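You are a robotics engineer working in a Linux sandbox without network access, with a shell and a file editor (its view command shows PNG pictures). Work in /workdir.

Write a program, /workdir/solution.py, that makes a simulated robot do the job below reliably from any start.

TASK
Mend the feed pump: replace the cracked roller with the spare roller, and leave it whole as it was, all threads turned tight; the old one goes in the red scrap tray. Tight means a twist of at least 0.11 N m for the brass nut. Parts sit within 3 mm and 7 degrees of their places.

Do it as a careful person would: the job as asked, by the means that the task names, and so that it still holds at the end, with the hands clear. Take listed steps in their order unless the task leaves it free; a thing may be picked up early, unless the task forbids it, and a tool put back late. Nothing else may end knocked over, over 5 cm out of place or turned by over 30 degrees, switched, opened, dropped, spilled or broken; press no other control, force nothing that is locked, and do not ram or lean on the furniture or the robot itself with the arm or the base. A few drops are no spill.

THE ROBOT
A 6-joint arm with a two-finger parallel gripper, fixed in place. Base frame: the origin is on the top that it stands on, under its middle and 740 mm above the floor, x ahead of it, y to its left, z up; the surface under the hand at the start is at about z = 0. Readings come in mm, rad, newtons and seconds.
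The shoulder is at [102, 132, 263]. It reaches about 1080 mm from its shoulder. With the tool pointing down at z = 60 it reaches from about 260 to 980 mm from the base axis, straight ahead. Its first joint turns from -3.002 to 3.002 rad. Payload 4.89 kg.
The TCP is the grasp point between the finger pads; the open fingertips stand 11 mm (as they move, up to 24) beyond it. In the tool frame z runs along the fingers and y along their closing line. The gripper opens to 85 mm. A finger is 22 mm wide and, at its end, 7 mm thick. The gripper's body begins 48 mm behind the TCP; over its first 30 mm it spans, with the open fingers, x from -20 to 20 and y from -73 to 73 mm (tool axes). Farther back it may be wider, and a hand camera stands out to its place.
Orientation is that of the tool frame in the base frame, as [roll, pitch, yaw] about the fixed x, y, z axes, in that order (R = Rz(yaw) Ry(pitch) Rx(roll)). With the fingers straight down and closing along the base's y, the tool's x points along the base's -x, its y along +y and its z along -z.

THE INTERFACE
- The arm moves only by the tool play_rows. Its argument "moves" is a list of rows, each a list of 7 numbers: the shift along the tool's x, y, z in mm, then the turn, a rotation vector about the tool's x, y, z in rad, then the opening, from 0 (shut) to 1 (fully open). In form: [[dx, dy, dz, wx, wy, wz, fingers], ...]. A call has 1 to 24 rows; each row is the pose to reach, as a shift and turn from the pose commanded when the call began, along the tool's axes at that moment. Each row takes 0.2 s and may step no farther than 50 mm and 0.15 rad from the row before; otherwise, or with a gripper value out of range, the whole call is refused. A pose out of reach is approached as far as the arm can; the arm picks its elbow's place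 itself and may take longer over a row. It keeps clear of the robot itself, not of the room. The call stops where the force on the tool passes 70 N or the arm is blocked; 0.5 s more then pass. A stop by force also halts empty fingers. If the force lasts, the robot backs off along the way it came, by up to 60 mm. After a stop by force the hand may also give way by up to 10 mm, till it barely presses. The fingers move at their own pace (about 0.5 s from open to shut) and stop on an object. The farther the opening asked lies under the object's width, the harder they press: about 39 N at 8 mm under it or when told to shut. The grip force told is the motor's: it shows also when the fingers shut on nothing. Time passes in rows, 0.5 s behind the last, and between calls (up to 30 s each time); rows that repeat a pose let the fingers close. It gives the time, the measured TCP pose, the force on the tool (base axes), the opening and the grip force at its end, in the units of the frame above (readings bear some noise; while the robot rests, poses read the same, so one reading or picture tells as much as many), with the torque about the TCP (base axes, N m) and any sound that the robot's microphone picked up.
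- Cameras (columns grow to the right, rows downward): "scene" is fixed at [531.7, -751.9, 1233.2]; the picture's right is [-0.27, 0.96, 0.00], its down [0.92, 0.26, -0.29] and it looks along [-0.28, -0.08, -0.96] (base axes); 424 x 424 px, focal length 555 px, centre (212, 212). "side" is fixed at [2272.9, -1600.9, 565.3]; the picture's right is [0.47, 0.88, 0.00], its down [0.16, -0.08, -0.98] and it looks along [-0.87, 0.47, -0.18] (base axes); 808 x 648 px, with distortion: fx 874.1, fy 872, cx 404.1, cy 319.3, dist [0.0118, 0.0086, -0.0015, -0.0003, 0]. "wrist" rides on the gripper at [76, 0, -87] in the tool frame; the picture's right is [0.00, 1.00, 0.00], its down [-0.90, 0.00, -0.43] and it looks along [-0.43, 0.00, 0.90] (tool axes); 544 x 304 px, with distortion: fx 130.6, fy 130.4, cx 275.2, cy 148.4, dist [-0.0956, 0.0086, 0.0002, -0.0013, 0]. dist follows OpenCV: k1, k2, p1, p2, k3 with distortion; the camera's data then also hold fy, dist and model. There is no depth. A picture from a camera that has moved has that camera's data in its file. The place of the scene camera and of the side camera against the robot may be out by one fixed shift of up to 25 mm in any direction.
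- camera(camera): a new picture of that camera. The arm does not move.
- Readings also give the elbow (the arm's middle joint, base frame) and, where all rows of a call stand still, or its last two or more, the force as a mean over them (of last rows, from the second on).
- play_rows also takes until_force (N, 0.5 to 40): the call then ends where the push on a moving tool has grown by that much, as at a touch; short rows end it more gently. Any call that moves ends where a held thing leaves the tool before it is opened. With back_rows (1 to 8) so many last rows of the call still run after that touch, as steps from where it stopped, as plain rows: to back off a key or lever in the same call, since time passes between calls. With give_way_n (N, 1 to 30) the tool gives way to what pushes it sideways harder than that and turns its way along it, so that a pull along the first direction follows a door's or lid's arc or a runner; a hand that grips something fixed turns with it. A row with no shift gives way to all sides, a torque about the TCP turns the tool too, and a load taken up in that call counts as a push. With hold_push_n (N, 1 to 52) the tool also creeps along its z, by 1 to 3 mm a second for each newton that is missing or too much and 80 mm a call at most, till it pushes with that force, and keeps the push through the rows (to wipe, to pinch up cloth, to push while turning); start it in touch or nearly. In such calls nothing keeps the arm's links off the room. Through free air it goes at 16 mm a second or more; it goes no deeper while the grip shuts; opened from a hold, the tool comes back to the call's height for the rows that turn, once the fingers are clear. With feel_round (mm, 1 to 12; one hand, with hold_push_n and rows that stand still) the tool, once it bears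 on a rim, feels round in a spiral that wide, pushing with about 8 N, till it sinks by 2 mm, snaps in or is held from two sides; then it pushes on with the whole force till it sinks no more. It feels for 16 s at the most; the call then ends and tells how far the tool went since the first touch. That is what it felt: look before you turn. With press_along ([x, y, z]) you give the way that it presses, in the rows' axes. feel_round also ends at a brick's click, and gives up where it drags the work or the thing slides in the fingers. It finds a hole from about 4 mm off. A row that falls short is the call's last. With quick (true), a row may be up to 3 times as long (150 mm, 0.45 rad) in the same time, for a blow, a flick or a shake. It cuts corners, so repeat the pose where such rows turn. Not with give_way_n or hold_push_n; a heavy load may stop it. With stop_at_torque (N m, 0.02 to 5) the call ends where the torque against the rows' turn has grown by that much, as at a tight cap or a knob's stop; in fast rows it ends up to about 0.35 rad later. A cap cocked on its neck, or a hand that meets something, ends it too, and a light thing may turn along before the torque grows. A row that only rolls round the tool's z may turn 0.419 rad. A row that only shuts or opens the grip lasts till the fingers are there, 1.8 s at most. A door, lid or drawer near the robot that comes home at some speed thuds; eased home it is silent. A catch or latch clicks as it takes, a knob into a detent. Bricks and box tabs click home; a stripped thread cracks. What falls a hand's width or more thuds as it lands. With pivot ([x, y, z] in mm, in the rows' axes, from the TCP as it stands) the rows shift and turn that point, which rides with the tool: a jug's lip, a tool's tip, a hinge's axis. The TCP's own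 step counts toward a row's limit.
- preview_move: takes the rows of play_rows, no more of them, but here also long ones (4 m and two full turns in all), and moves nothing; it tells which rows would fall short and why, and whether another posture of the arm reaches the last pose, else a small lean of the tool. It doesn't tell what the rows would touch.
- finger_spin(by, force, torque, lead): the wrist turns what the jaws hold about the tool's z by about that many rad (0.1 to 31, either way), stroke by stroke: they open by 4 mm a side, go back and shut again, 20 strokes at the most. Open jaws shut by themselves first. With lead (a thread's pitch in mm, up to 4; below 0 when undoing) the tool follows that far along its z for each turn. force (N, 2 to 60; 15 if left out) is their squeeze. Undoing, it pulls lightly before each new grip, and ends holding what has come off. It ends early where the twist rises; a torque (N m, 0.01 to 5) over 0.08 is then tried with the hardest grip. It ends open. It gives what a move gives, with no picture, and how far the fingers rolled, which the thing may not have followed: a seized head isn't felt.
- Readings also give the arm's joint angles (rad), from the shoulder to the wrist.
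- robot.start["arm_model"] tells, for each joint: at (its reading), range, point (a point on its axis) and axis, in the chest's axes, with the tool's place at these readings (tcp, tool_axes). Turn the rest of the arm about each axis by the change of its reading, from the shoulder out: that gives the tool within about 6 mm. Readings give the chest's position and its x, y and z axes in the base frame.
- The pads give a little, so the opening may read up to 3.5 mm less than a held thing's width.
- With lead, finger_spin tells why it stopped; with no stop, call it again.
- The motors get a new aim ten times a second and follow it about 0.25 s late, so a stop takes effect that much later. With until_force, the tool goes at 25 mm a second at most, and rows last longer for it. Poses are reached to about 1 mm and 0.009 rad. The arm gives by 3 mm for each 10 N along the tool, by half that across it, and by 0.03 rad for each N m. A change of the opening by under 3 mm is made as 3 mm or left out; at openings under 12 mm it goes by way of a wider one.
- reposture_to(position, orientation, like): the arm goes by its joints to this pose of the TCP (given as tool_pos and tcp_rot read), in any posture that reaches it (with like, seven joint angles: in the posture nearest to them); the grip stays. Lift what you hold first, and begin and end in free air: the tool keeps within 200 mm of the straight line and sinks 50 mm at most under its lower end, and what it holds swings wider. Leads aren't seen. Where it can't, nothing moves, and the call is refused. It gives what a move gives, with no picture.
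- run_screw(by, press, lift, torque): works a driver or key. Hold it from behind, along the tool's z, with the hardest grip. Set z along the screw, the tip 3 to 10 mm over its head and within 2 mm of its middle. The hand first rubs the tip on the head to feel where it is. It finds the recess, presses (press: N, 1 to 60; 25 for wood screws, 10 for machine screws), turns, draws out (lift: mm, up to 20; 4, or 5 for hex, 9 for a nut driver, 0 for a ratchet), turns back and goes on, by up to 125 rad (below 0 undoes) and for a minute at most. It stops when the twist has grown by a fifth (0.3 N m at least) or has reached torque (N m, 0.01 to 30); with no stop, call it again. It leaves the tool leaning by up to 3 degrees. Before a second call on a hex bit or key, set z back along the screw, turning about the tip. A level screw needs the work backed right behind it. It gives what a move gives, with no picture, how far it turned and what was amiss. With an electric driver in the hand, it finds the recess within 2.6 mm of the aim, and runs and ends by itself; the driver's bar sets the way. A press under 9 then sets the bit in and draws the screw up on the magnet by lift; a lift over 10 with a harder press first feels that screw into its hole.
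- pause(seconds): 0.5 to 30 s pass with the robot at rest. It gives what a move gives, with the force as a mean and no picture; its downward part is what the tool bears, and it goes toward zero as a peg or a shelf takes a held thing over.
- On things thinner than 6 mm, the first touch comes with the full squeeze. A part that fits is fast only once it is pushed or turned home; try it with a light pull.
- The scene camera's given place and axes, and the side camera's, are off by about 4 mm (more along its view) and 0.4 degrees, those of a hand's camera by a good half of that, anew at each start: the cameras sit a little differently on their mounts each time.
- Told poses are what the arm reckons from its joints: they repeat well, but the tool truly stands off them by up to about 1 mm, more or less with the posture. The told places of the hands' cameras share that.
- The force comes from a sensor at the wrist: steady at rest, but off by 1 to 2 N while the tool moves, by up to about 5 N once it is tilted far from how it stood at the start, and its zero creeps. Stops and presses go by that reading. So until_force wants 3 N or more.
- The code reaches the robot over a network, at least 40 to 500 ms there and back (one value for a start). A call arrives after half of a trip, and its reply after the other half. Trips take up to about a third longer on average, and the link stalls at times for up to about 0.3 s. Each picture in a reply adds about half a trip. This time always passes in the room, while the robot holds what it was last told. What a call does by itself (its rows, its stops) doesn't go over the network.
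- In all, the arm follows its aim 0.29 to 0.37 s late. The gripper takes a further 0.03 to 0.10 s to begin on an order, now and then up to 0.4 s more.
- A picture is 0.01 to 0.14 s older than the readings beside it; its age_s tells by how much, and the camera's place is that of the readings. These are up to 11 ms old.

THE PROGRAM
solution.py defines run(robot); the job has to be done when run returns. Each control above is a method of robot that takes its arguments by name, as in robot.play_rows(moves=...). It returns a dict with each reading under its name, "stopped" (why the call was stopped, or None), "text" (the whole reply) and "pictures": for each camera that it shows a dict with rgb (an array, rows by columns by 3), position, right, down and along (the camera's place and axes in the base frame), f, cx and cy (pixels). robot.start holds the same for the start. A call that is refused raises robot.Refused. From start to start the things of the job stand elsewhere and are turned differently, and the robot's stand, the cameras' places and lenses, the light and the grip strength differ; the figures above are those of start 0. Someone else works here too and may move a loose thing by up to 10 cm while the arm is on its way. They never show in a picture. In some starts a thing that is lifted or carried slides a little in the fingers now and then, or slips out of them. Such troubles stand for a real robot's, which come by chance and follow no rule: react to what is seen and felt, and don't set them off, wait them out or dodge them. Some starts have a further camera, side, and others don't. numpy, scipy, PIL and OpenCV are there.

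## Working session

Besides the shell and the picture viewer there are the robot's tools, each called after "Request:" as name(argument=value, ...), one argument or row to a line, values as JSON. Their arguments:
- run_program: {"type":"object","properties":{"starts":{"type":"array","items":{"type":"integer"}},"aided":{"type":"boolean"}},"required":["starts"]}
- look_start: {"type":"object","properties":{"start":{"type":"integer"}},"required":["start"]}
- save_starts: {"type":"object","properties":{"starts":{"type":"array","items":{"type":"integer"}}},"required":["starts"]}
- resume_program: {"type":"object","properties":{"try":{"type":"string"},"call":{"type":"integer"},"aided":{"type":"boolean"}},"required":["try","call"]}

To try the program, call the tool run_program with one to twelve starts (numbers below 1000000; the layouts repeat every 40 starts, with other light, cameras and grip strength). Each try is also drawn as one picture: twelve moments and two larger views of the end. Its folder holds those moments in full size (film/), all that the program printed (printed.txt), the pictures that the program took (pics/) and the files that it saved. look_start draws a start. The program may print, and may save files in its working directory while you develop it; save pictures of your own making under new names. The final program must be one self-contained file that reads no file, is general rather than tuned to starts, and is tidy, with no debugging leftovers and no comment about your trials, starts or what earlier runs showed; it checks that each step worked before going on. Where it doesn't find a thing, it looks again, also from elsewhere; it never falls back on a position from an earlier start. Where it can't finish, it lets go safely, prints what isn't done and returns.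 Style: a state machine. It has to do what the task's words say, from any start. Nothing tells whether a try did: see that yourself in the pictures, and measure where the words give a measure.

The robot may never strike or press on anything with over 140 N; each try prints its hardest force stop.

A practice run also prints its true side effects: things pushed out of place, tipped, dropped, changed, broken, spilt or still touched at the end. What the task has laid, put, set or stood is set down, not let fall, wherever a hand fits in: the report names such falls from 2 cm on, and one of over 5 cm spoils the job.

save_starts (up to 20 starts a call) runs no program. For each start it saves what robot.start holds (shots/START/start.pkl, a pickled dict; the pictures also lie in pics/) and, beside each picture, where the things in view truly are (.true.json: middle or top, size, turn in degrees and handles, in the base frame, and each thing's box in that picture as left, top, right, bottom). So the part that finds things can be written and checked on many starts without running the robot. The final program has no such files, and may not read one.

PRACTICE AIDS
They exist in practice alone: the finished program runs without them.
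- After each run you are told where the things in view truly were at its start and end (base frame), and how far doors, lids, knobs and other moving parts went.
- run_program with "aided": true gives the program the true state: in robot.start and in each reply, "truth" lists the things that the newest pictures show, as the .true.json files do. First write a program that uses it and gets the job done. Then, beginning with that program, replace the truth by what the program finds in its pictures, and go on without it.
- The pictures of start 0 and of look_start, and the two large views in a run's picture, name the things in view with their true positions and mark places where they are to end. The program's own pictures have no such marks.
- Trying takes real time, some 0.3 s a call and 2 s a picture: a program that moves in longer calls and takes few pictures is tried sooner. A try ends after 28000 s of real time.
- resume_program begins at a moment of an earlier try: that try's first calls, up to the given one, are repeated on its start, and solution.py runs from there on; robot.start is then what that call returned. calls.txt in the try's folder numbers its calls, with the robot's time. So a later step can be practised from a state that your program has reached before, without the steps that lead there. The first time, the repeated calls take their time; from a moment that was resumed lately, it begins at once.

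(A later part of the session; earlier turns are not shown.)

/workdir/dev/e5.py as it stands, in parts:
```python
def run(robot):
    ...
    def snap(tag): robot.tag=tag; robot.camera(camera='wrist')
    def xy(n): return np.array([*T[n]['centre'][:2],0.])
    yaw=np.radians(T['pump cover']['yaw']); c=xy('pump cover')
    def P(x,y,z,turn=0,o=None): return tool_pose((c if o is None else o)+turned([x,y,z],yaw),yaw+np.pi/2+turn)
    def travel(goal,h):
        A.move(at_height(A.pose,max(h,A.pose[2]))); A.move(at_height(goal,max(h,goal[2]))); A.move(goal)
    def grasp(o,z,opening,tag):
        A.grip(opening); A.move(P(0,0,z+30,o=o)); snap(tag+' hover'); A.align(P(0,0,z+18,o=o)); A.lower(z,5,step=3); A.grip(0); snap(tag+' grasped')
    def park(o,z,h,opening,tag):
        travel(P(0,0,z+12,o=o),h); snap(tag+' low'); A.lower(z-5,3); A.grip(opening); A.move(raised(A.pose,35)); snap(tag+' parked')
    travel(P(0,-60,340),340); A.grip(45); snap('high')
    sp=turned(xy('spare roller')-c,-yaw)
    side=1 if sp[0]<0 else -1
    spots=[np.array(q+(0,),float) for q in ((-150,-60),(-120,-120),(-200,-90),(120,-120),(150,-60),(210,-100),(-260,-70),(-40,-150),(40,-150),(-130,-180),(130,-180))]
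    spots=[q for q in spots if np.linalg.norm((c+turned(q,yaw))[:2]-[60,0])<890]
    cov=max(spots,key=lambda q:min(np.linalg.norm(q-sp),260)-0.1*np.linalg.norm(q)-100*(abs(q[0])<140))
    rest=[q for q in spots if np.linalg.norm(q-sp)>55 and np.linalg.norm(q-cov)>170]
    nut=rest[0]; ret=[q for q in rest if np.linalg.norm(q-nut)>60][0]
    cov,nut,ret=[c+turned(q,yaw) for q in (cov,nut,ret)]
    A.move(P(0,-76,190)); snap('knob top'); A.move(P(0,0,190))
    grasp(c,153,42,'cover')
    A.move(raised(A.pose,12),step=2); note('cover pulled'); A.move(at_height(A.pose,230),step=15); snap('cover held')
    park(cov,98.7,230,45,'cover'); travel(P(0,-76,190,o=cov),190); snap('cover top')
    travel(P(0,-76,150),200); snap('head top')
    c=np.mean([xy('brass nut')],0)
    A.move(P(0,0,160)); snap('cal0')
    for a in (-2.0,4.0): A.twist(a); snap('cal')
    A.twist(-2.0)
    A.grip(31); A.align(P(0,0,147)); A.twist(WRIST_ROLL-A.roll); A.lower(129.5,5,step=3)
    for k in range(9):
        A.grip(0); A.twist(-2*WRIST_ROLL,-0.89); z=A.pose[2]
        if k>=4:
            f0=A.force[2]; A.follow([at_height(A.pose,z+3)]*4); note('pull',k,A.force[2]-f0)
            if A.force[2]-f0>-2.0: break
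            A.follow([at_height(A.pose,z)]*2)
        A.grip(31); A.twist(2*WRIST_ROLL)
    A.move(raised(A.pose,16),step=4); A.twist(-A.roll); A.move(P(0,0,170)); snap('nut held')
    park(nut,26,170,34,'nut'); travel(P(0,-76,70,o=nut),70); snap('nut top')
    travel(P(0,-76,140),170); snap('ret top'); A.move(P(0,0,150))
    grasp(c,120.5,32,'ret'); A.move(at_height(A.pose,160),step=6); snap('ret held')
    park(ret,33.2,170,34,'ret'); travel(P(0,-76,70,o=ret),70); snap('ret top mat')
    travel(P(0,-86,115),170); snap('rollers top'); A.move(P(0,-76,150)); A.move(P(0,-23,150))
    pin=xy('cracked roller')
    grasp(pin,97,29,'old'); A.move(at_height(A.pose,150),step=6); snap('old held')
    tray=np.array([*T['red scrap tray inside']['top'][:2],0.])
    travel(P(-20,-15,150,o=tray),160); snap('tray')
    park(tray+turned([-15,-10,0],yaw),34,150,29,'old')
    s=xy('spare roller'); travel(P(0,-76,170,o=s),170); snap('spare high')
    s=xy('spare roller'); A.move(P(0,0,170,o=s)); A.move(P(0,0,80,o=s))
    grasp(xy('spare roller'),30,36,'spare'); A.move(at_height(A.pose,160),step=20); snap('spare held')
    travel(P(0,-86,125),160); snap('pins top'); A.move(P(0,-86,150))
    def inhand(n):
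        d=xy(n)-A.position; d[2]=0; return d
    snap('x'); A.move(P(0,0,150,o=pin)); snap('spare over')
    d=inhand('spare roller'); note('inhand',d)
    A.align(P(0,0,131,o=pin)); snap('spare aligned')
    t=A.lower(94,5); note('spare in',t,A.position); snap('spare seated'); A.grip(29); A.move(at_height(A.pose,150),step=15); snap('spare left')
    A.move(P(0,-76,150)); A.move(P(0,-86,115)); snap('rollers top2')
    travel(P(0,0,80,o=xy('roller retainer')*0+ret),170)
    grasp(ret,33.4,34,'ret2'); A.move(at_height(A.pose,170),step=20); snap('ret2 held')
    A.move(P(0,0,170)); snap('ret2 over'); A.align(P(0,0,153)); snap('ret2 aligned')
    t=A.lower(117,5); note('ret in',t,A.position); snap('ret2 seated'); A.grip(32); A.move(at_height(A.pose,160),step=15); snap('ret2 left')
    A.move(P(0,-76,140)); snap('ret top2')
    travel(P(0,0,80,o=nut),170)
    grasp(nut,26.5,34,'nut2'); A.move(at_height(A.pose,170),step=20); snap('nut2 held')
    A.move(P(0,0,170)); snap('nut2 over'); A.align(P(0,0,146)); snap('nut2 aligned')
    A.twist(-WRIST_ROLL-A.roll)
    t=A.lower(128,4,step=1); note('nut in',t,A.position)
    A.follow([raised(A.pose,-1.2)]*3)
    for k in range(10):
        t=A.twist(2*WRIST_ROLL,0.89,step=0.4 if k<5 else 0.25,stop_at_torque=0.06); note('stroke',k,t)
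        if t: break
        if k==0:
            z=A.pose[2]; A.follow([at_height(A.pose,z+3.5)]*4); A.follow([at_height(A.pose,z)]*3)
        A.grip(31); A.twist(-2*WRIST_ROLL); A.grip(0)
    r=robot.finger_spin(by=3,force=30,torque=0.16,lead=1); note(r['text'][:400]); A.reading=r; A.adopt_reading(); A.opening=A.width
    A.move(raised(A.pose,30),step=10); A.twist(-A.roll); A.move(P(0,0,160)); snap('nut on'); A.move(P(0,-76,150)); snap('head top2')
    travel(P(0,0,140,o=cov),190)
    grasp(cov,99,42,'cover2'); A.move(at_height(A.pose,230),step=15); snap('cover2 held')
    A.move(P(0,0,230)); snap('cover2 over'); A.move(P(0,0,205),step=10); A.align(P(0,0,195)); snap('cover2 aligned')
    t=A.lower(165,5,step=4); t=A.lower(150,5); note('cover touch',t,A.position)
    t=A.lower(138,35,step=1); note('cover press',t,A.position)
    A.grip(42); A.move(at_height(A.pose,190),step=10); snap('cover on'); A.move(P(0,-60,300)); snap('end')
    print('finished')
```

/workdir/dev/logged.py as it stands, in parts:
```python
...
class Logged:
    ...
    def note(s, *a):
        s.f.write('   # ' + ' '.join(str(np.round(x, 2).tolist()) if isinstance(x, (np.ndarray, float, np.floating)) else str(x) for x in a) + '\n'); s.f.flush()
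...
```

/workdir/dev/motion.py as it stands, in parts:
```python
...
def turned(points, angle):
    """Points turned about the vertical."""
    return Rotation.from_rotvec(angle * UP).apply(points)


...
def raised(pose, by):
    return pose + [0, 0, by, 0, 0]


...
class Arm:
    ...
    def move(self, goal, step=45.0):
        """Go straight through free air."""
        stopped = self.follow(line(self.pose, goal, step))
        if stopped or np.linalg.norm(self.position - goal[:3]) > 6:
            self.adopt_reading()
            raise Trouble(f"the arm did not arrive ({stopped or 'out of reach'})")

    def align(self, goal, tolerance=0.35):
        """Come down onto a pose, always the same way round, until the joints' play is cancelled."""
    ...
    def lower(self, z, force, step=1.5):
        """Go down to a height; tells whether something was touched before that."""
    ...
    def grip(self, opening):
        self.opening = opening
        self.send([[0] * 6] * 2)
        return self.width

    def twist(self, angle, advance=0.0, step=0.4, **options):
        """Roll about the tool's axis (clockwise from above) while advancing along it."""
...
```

```bash
cd /workdir; cat > dev/t.py <<'EOF'
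import sys,re
# usage: t.py run_dir from to [nopic]
d,a,b=sys.argv[1],int(sys.argv[2]),int(sys.argv[3]); n=0
for l in open(d+'/trace.txt'):
    l=l.rstrip()
    if l.startswith('      {'): continue
    m=re.match(r'(\d+) ',l)
    if m: n=int(m.group(1))
    if not a<=n<=b or (len(sys.argv)>4 and ' PIC' in l): continue
    l=re.sub(r'stopped in row','row',l); l=re.sub(r'the force on the tool changed by as m.*','TOUCH',l)
    l=l.replace(', ',',').replace('play','').replace("'",'').replace('until_force: ','uf').replace('stop_at_torque: ','st').replace('  ',' ')
    print(l[:330 if '#' in l else 190])
EOF
python3 dev/t.py runs/009_start1 188 190 x; python3 dev/t.py runs/009_start1 214 217 x;  python3 dev/t.py runs/009_start1 236 305 x | grep -v "w3[01]"; grep -h "finger" -A1 runs/009_start1/calls.txt | cut -c1-400
```

```text
188 24 {uf5} t317 p[669.9,-436.8,121.3] F[-0.9,0.0,1.2] Tz0.01 w17.6 J-0.019 spa[-0.2,-0.1,20.3]y35t0 row 10: TOUCH
  # spare in row 10: TOUCH
190 2 t319 p[669.9,-436.8,121.4] F[-0.67,-0.04,1.37] Tz0.01 w28.4 J-0.019
214 24 {uf5} t358 p[654.4,-421.3,120.3] F[-0.6,0.0,0.9] Tz0.0 w22.0 J-0.019 ret[-5.2,-0.1,25.3]y45t0 row 24: TOUCH
  # ret in row 24: TOUCH
216 2 t360 p[654.4,-421.3,120.3] F[-0.69,0.28,0.31] Tz0.0 w32.0 J-0.019 ret[-5.2,-0.1,25.3]y45t0
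217 3 t361 p[654.2,-421.1,159.6] F[0.0,-0.1,-0.1] Tz-0.01 w32.0 J-0.019
236 4 t389 p[653.5,-420.1,169.4] F[-0.8,0.2,0.3] Tz0.01 w21.6 J-0.014 nut[0.5,-0.3,19.4]y-68t0
238 6 t392 p[653.8,-420.5,145.4] F[-0.2,0.5,1.1] Tz0.0 w21.6 J-0.016 nut[1.0,-0.2,19.4]y-67t0
239 6 t394 p[653.9,-420.8,146.2] F[-0.3,0.7,0.3] Tz0.01 w21.6 J-0.014 nut[1.3,-0.1,19.2]y-68t0
241 8 t397 p[654.1,-421.0,146.2] F[-0.4,0.5,-0.2] Tz0.02 w21.6 J-2.803 nut[-0.0,0.2,19.2]y92t0
242 18 {uf4} t400 p[654.3,-420.8,135.9] F[-0.1,1.1,0.7] Tz0.03 w21.6 J-2.801 nut[0.1,0.5,19.9]y93t0 row 12: TOUCH
  # nut in row 12: TOUCH
243 3 t402 p[654.3,-420.8,135.9] F[-0.59,1.18,2.76] Tz0.02 w21.6 J-2.801 nut[0.1,0.5,19.9]y93t0
244 15 {st0.06} t407 p[654.0,-421.0,134.8] F[-0.7,1.2,3.4] Tz0.04 w21.6 J2.803 nut[0.0,-0.0,19.8]y132t0
  # stroke 0 None
245 4 t409 p[654.0,-421.0,134.8] F[0.43,-0.01,-4.1] Tz0.0 w21.6 J2.798 nut[0.0,0.0,19.8]y133t0
246 3 t411 p[654.0,-421.0,134.8] F[-1.38,1.53,1.78] Tz-0.01 w21.6 J2.798 nut[0.0,0.0,19.8]y133t0
249 2 t418 p[654.3,-420.9,133.7] F[-0.18,0.86,0.83] Tz0.03 w21.6 J-2.803 nut[0.0,0.3,18.7]y132t0
250 15 {st0.06} t422 p[654.1,-421.0,132.7] F[-0.8,0.2,0.5] Tz0.03 w21.6 J2.798 nut[-0.1,0.0,18.7]y171t0
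  # stroke 1 None
253 2 t430 p[654.2,-421.0,132.9] F[-1.08,1.1,0.45] Tz0.0 w22.0 J-2.798 nut[-0.0,0.2,18.9]y171t0
254 15 {st0.06} t435 p[654.2,-421.1,132.0] F[-0.6,0.7,0.0] Tz0.01 w22.0 J2.796 nut[-0.2,0.0,19.0]y-149t0
  # stroke 2 None
257 2 t442 p[654.3,-421.1,131.7] F[0.4,0.34,0.85] Tz0.0 w21.6 J-2.803 nut[-0.2,0.2,18.7]y-149t0
258 15 {st0.06} t448 p[654.2,-420.9,130.9] F[-0.2,1.0,0.2] Tz0.02 w21.6 J2.8 nut[-0.2,0.1,18.9]y-110t0
  # stroke 3 None
261 2 t456 p[654.3,-421.0,131.2] F[-0.3,0.24,0.89] Tz0.01 w21.2 J-2.805 nut[-0.1,0.3,19.2]y-110t0
262 15 {st0.06} t462 p[654.4,-421.0,130.5] F[0.0,0.9,0.4] Tz0.02 w21.2 J2.801 nut[-0.3,0.2,18.5]y-71t0
  # stroke 4 None
265 2 t469 p[654.5,-421.0,130.3] F[-0.48,0.67,0.95] Tz0.02 w22.0 J-2.798 nut[-0.2,0.5,18.3]y-71t0
266 24 {st0.06} t477 p[654.3,-420.9,129.2] F[-0.8,0.9,0.8] Tz0.03 w22.0 J2.8 nut[-0.3,0.2,18.2]y-32t0
  # stroke 5 None
269 2 t485 p[654.3,-420.8,129.0] F[-0.79,0.95,0.32] Tz0.02 w22.0 J-2.801 nut[0.1,0.4,18.0]y-32t0
270 24 {st0.06} t490 p[654.3,-421.2,128.5] F[-0.3,0.1,1.6] Tz-0.06 w21.6 J1.035 nut[0.2,-0.3,18.5]y112t0 row 18: the torque grew by the amount asked; the commanded pose is now the meas
  # stroke 6 row 18: the torque grew by the amount asked; the commanded pose is now the measured one
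271 fing0 {by: 3,force: 30,torque: 0.16,lead: 1} t502 p[654.3,-421.1,128.4] F[-0.07,0.09,0.63] Tz0.03 w33.5 J1.239 nut[-0.0,-0.3,18.4]y105t0 the twist at the wrist rose to the torque asked f
  # time_s: 502.0
tool_pos: [654.3,-421.1,128.4]
tcp_rot: [-3.14,0.002,1.102]
force: [-0.1,0.0,0.6]
mean force: [-0.07,0.09,0.63]
wrist_torque: [-0.01,0.0,0.03]
width: 33.5
grip_force: 0.1
joint angles: [-0.801,0.733,0.0,1.4,2.131,1.573,1.239]
elbow: [263.2,-199.1,579.1]
chest position: [-0.0,-0.2,262.9]
chest axes: [[1.0,0.0,0.0],[0.0,1.0,0.0],[0.0,0.0,1.0]]
fingers rolled
272 3 t504 p[654.3,-421.2,158.5] F[0.0,0.9,0.0] Tz0.0 w33.5 J1.239
273 5 t506 p[654.4,-421.2,158.5] F[0.1,0.8,0.1] Tz0.0 w33.5 J0.002
274 1 t507 p[654.3,-421.3,159.8] F[-0.4,0.4,-0.1] Tz0.0 w33.5 J-0.012
276 2 t509 p[707.1,-474.6,149.5] F[-0.9,0.1,0.3] Tz0.01 w33.5 J-0.01
278 1 t510 p[706.9,-474.7,189.6] F[0.2,1.2,0.8] Tz0.0 w33.5 J-0.01
279 4 t512 p[803.0,-357.4,189.6] F[-1.2,0.4,0.9] Tz0.0 w33.5 J0.178
280 2 t513 p[802.4,-358.2,139.2] F[0.0,0.5,1.1] Tz0.02 w33.2 J0.176
281 2 t515 p[802.4,-358.3,139.3] F[0.15,0.41,1.07] Tz0.02 w42.4 J0.176
282 1 t516 p[802.5,-358.4,128.8] F[-0.3,0.7,0.6] Tz0.03 w42.4 J0.176
284 6 t519 p[802.6,-357.9,116.6] F[-0.8,0.5,0.7] Tz0.02 w42.4 J0.178
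285 6 t521 p[802.6,-357.3,117.3] F[-0.4,0.5,0.3] Tz0.02 w42.4 J0.169
286 6 t523 p[802.4,-357.4,116.4] F[-0.5,1.0,1.1] Tz0.03 w42.4 J0.173
287 6 {uf5} t526 p[802.5,-357.4,99.2] F[0.0,0.8,0.7] Tz0.03 w42.4 J0.173 cov[0.1,-0.7,56.2]y45t0
288 2 t527 p[802.4,-357.4,99.3] F[-0.3,0.97,1.18] Tz0.02 w24.0 J0.173 cov[0.0,-0.6,56.3]y45t0
290 9 t530 p[802.7,-356.9,229.6] F[-0.8,0.5,-0.7] Tz0.0 w24.0 J0.175 cov[-0.1,0.2,55.6]y45t0
292 4 t533 p[653.5,-420.6,229.8] F[-0.7,0.6,-1.2] Tz0.02 w24.0 J-0.016 cov[-0.5,0.2,55.8]y45t0
294 3 t535 p[653.6,-420.2,205.1] F[-1.2,1.1,-0.3] Tz0.01 w24.0 J-0.016 cov[-0.7,-0.2,56.1]y45t0
295 6 t537 p[654.3,-420.4,195.4] F[-1.0,0.3,-0.9] Tz0.02 w24.0 J-0.012 cov[-0.1,-0.5,56.4]y45t0
296 6 t539 p[653.8,-420.9,194.6] F[-0.7,0.2,-0.2] Tz0.02 w24.0 J-0.017 cov[-0.0,0.2,56.6]y45t0
298 8 {uf5} t542 p[653.8,-421.1,164.9] F[-0.6,0.1,-0.8] Tz0.03 w24.0 J-0.017 cov[0.1,0.3,55.9]y45t0
299 10 {uf5} t545 p[654.2,-421.0,155.1] F[-0.1,0.8,1.5] Tz0.03 w24.0 J-0.017 cov[0.3,-0.1,56.1]y45t0 row 10: TOUCH
  # cover touch row 10: TOUCH
300 18 {uf35} t550 p[653.8,-420.7,154.2] F[-4.6,8.3,31.4] Tz0.04 w24.0 J-0.017 cov[0.0,-0.0,56.2]y45t0
  # cover press None [653.8,-420.7,154.2]
301 2 t552 p[653.8,-420.6,154.1] F[-0.34,0.78,0.9] Tz0.02 w42.0 J-0.017 cov[0.1,-0.1,56.1]y45t0
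302 6 t554 p[653.6,-421.0,190.2] F[-1.1,1.0,0.5] Tz0.0 w42.0 J-0.017
304 3 t556 p[695.6,-463.2,300.0] F[-0.2,1.1,0.4] Tz0.01 w42.0 J-0.016
271 502.0 s finger_spin
272 503.7 s play_rows
```

```bash
cd /workdir; grep -n "#\|TOUCH\|stopped" runs/009_start3/trace.txt | grep -v "^[0-9]*: *{" | cut -c1-150 | sed 's/stopped in row//; s/the force on the tool changed.*/TOUCH/' | tail -32; python3 dev/t.py runs/009_start3 12 17 x; python3 dev/t.py runs/009_start3 108 124 x
```

```text
31:   # cover pulled
42:24 play12 {'until_force': 3} t35 p[820.5, 314.7, 99.1] F[0.6, -0.2, 0.0] Tz0.0 w24.0 J0.23 cov[0.5, 0.3, 56.1]y90t0   11: the force o
120:   # pull 4 -5.87
133:   # pull 5 -6.44
146:   # pull 6 -0.35
161:86 play12 {'until_force': 3} t152 p[819.3, 14.7, 26.1] F[0.2, 0.2, 0.9] Tz-0.01 w21.6 J-0.155 nut[-0.7, 0.3, 19.1]y10t0   11: the fo
208:113 play12 {'until_force': 3} t187 p[879.6, 44.3, 33.6] F[0.7, 0.2, 1.0] Tz0.0 w22.0 J-0.108 ret[-4.4, -0.3, 25.6]y90t0   11: the fo
266:146 play12 {'until_force': 3} t226 p[775.7, 420.2, 34.5] F[0.4, 0.1, 0.6] Tz0.0 w18.0 J0.368 cra[-0.3, -0.2, 20.5]y90t0   12: the fo
312:   # inhand [0.4, 0.1, 0.0]
324:   # spare in None [782.1, 165.0, 96.7]
369:205 play24 {'until_force': 5} t306 p[759.9, 164.6, 138.0] F[0.8, 0.3, 0.4] Tz-0.01 w0.0 J0.045   14: TOUCH
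371:   # ret in  14: TOUCH
418:233 play19 {'until_force': 4} t343 p[759.7, 165.3, 136.1] F[0.4, -0.1, 0.3] Tz0.02 w21.6 J-2.801 nut[0.4, 0.2, 20.1]y174t0   12: the
420:   # nut in  12: TOUCH
425:   # stroke 0 None
438:   # stroke 1 None
447:   # stroke 2 None
456:   # stroke 3 None
465:   # stroke 4 None
474:   # stroke 5 None
481:261 play24 {'stop_at_torque': 0.06} t432 p[760.0, 165.1, 128.7] F[0.8, 0.1, 0.0] Tz-0.05 w21.6 J1.018 nut[-0.1, -0.1, 18.7]y-166t0  
483:   # stroke 6  17: the torque grew by the amount asked; the commanded pose is now the measured one
486:   # time_s: 444.2
542:288 play10 {'until_force': 5} t480 p[760.2, 165.0, 155.4] F[0.6, 0.0, 0.7] Tz0.01 w24.0 J0.042 cov[0.3, -0.2, 56.4]y90t0   10: the f
544:   # cover touch  10: TOUCH
547:   # cover press None [760.1, 164.9, 153.0]
12 6 t17 p[759.5,164.5,170.5] F[0.2,-0.1,0.3] Tz0.0 w42.4 J0.044
13 6 t19 p[760.2,164.8,171.1] F[-0.3,0.3,0.5] Tz0.01 w42.4 J0.045
14 6 {uf5} t21 p[759.7,164.2,153.5] F[0.3,0.0,0.6] Tz-0.02 w42.4 J0.045 cov[-0.2,0.8,55.5]y90t0
15 2 t22 p[760.1,165.2,153.8] F[0.8,2.17,0.62] Tz-0.03 w24.0 J0.045 cov[0.3,-0.3,55.8]y90t0
17 6 t24 p[759.6,165.0,165.0] F[-0.1,0.2,-1.0] Tz-0.02 w24.0 J0.045 cov[0.7,0.0,56.0]y90t0
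  # cover pulled
109 1 t179 p[759.6,165.2,169.9] F[0.0,0.8,-0.5] Tz-0.03 w22.0 J0.045 ret[-5.4,-0.2,24.9]y90t0
110 4 t182 p[879.5,45.6,169.3] F[-0.3,0.3,-0.2] Tz0.0 w22.0 J-0.106 ret[-5.5,0.4,25.3]y90t0
111 3 t184 p[879.0,44.5,44.7] F[-0.6,0.2,0.7] Tz0.0 w22.0 J-0.108 ret[-5.0,-0.5,25.7]y90t0
113 12 {uf3} t187 p[879.6,44.3,33.6] F[0.7,0.2,1.0] Tz0.0 w22.0 J-0.108 ret[-4.4,-0.3,25.6]y90t0 row 11: TOUCH
114 2 t189 p[879.5,44.4,33.6] F[0.15,0.19,0.64] Tz0.0 w34.0 J-0.108 ret[-4.5,-0.4,25.6]y90t0
115 1 t190 p[879.0,44.4,68.0] F[0.1,0.0,-0.3] Tz-0.02 w34.0 J-0.108
117 1 t191 p[879.0,44.3,70.2] F[0.0,0.1,-0.4] Tz-0.02 w34.0 J-0.108
118 2 t192 p[954.7,44.4,69.4] F[-0.1,0.2,0.3] Tz-0.01 w34.0 J-0.099
119 1 t193 p[954.9,44.1,69.9] F[-0.32,0.22,-0.13] Tz-0.02 w34.0 J-0.099
121 3 t195 p[955.2,44.5,169.1] F[-0.4,0.1,-0.2] Tz-0.03 w34.0 J-0.099
122 4 t196 p[845.0,165.0,169.2] F[0.0,0.0,0.5] Tz-0.03 w34.0 J0.042
123 2 t198 p[845.6,164.6,114.5] F[-0.2,0.2,-0.2] Tz0.0 w34.0 J0.04
```

```bash
cd /workdir; grep -A1 "^271" runs/009_start1/trace.txt | cut -c1-700; python3 - <<'EOF'
import json
for s in (1,3):
    prev={}
    for l in open(f'/workdir/runs/009_start{s}/shots.jsonl'):
        d=json.loads(l)
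        for x in d['truth']:
            if x['name'] in('roller retainer',):
                c=x['centre']
                if s==3 and prev.get('c')!=c and d['n']>112: print(d['n'],d['tag'],d['tool_pos'],c,x['yaw'])
                prev['c']=c
EOF
python3 dev/t.py runs/009_start3 186 200 ; python3 dev/t.py runs/009_start3 261 263
```

```text
271 fing0 {'by': 3, 'force': 30, 'torque': 0.16, 'lead': 1} t502 p[654.3, -421.1, 128.4] F[-0.07, 0.09, 0.63] Tz0.03 w33.5 J1.239 nut[-0.0, -0.3, 18.4]y105t0  the twist at the wrist rose to the torque asked for
      {'strokes': 2, 'fingers rolled': 0.227}
116 ret parked [879.0, 44.4, 68.0] [884.0, 44.0, 8.0] 90.0
191 ret2 hover [880.3, 44.8, 64.1] [883.0, 102.0, 8.0] 92.0
186 2 t277 p[845.4,164.5,169.8] F[-0.2,0.3,0.2] Tz-0.03 w29.6 J0.033
187 3 t280 p[879.6,46.2,169.9] F[0.2,0.5,0.0] Tz0.0 w29.6 J-0.113
188 2 t282 p[879.9,44.7,80.0] F[0.5,0.5,0.4] Tz0.01 w29.6 J-0.115
189 2 t283 p[879.9,44.7,80.0] F[0.32,0.62,0.34] Tz0.0 w34.4 J-0.115
190 1 t284 p[880.3,44.8,64.1] F[0.1,-0.3,-0.1] Tz0.01 w34.4 J-0.115
191 PIC ret2 hover
192 6 t286 p[880.1,44.4,51.7] F[0.4,0.3,0.5] Tz0.02 w34.4 J-0.11
193 6 t288 p[879.8,45.5,51.5] F[0.1,0.2,-0.1] Tz0.01 w34.4 J-0.11
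194 6 t290 p[880.0,45.2,51.5] F[0.2,0.4,0.1] Tz-0.02 w34.4 J-0.108
195 6 {uf5} t292 p[880.4,45.1,33.4] F[0.2,0.1,0.4] Tz0.0 w34.4 J-0.108
196 2 t294 p[880.4,45.1,33.4] F[0.05,0.07,0.32] Tz0.0 w0.0 J-0.108
197 PIC ret2 grasped
198 7 t296 p[880.6,45.0,170.0] F[0.4,-0.3,0.3] Tz-0.02 w0.0 J-0.108
199 PIC ret2 held
200 4 t298 p[759.8,164.6,170.4] F[0.4,0.3,0.3] Tz0.0 w0.0 J0.045
261 24 {st0.06} t432 p[760.0,165.1,128.7] F[0.8,0.1,0.0] Tz-0.05 w21.6 J1.018 nut[-0.1,-0.1,18.7]y-166t0 row 17: the torque grew by the amount asked; the commanded pose is now the meas
  # stroke 6 row 17: the torque grew by the amount asked; the commanded pose is now the measured one
262 fing0 {by: 3,force: 30,torque: 0.16,lead: 1} t444 p[760.0,165.1,128.7] F[0.95,-0.22,-0.28] Tz0.01 w32.4 J1.215 nut[-0.1,-0.1,18.7]y-174t0 the twist at the wrist rose to the torque asked 
  # time_s: 444.2
tool_pos: [760.0,165.1,128.7]
tcp_rot: [3.14,-0.002,1.969]
force: [0.7,0.0,-0.2]
mean force: [0.95,-0.22,-0.28]
wrist_torque: [0.03,0.08,0.01]
width: 32.4
grip_force: 0.1
joint angles: [0.044,0.712,0.0,1.436,2.15,1.567,1.215]
elbow: [336.9,19.0,585.0]
chest position: [0.1,-0.0,263.0]
chest axes: [[1.0,0.0,0.0],[0.0,1.0,0.0],[0.0,0.0,1.0]]
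fingers rolled: 0
263 3 t446 p[760.1,165.2,158.8] F[0.4,0.4,-0.5] Tz-0.02 w32.4 J1.215
```

View /workdir/runs/009_start1/film.png

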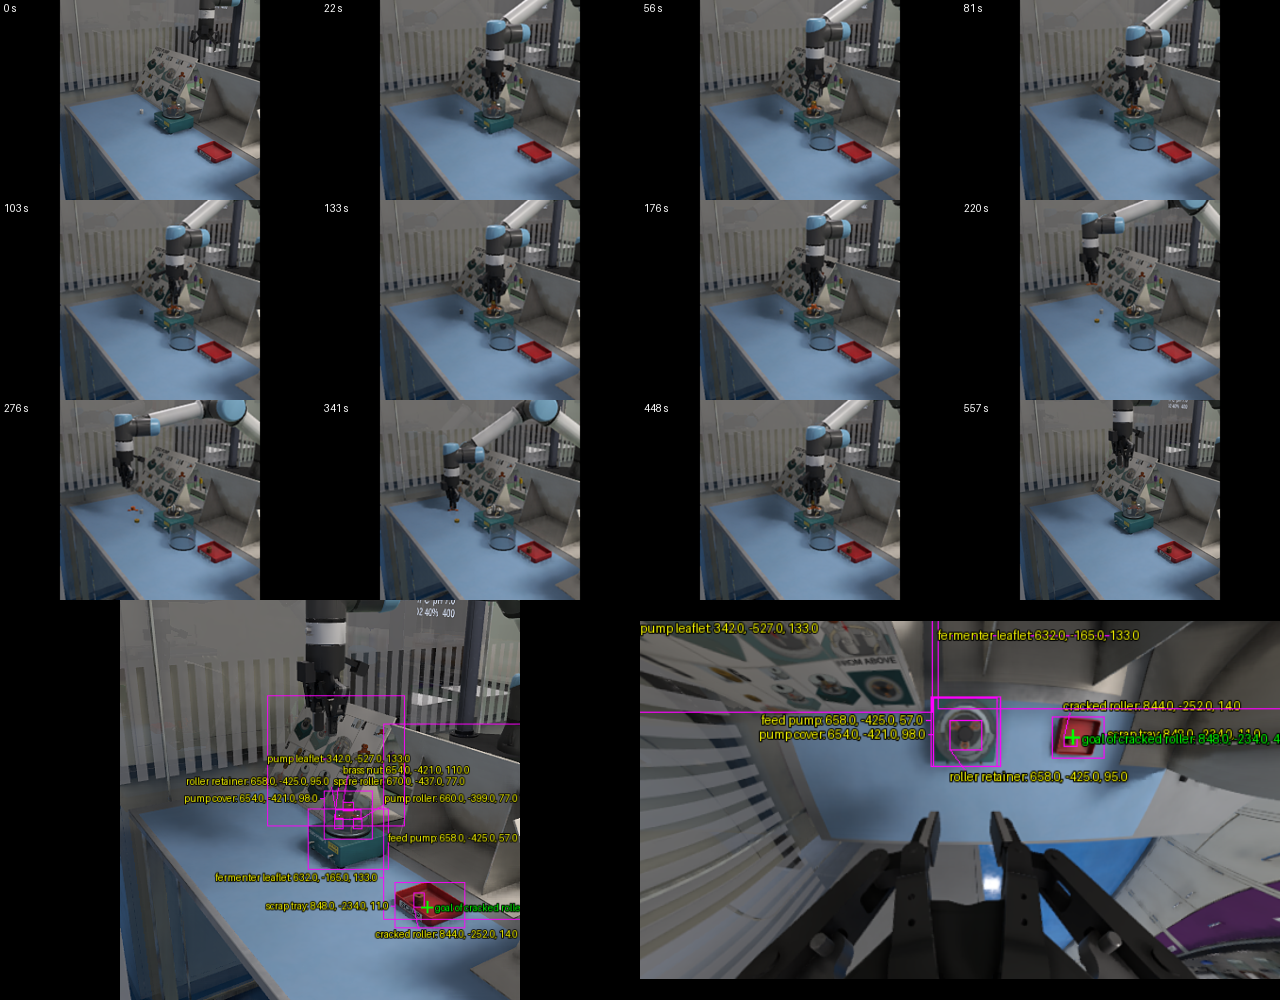

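```bash
cd /workdir; python3 - <<'EOF'
s=open('dev/e5.py').read()
s=s.replace("    travel(P(0,-60,340),340)","""    rng=np.random.default_rng(int(abs(A.position).sum()*10)); mag=rng.uniform(0.5,2.6)
    def off(tag):
        a=rng.uniform(0,6.28); note('offset',tag,mag,a); return np.array([np.cos(a),np.sin(a),0,0,0])*mag
    def reach(p):
        v=p[:2]-[60,0]; lim=905 if p[2]<130 else 885
        q=p.copy(); q[:2]=[60,0]+v*min(1,lim/np.linalg.norm(v)); return q
    travel(P(0,-60,340),340)""")
s=s.replace("""    rest=[q for q in spots if np.linalg.norm(q-sp)>55 and np.linalg.norm(q-cov)>170]
""","""    spots+=[np.array(q+(0,),float) for q in ((-110,-70),(-200,-30),(-260,-30),(-180,-120),(-60,-115),(110,-70))]
    rest=[q for q in spots if np.linalg.norm(q-sp)>55 and np.linalg.norm(q-cov)>170]
""")
s=s.replace("travel(P(0,-76,190,o=cov),190)","travel(reach(P(0,-76,190,o=cov)),190)").replace("travel(P(0,-76,70,o=nut),70)","travel(reach(P(0,-76,70,o=nut)),70)").replace("travel(P(0,-76,70,o=ret),70)","travel(reach(P(0,-76,70,o=ret)),70)").replace("travel(P(0,-76,170,o=s),170)","travel(reach(P(0,-76,170,o=s)),170)")
s=s.replace("""    def grasp(o,z,opening,tag):
        A.grip(opening); A.move(P(0,0,z+30,o=o)); snap(tag+' hover'); A.align""","""    def grasp(o,z,opening,tag,name=None):
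        A.grip(opening); A.move(P(0,0,z+30,o=o)); snap(tag+' hover')
        if name and np.linalg.norm(xy(name)-o)>9:
            note('MOVED',name,xy(name)-o); o=xy(name)+(turned([0,5,0],yaw) if 'ret' in name else 0); A.move(raised(A.pose,60)); A.move(P(0,0,z+90,o=o)); A.move(P(0,0,z+30,o=o)); snap(tag+' hover')
        A.align""")
s=s.replace("30,36,'spare')","30,36,'spare','spare roller')").replace("33.4,34,'ret2')","33.4,34,'ret2','roller retainer')").replace("26.5,34,'nut2')","26.5,34,'nut2','brass nut')").replace("99,42,'cover2')","99,42,'cover2','pump cover')")
s=s.replace("A.align(P(0,0,131,o=pin))","A.align(P(0,0,131,o=pin)+off('spare'))").replace("t=A.lower(94,5); note","t=A.lower(94,20); note")
s=s.replace("A.move(P(0,0,170)); snap('ret2 over'); A.align(P(0,0,153))","A.move(P(0,0,170)); snap('ret2 over'); c=xy('spare roller')+turned([0,23,0],yaw); A.align(P(0,0,153,turn=np.radians(2*mag))+off('ret'))").replace("t=A.lower(117,5)","t=A.lower(117,20)")
s=s.replace("A.move(P(0,-76,140)); snap('ret top2')","A.move(P(0,-76,140)); snap('ret top2'); c=xy('spare roller')+turned([0,23,0],yaw)")
s=s.replace("A.align(P(0,0,146))","A.align(P(0,0,146)+off('nut'))").replace("t=A.lower(128,4,step=1)","t=A.lower(128,6,step=1)")
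s=s.replace("    A.move(raised(A.pose,30),step=10); A.twist(-A.roll)","""    A.twist(-A.roll); A.grip(0)
    for k in range(int(mag*8)):
        A.twist(0.03); r=robot.pause(seconds=0.5); note('ramp',k,r['wrist_torque'][2],r['joint angles'][-1],T['brass nut']['yaw'],T['spare roller']['yaw'],r['text'].split('chest axes')[1][60:200].replace('\\n',' '))
    A.grip(31)
    A.move(raised(A.pose,30),step=10); A.twist(-A.roll)""")
s=s.replace("A.move(P(0,-76,150)); snap('head top2')","A.move(P(0,-76,150)); snap('head top2'); c=xy('brass nut')")
s=s.replace("A.align(P(0,0,195))","A.align(P(0,0,195)+off('cover'))").replace("note(r['text'][:400]); ","")
open('dev/e6.py','w').write(s)
EOF
cat dev/motion.py dev/logged.py dev/e6.py > solution.py; python3 -m py_compile solution.py
```

```text
(no output)
```

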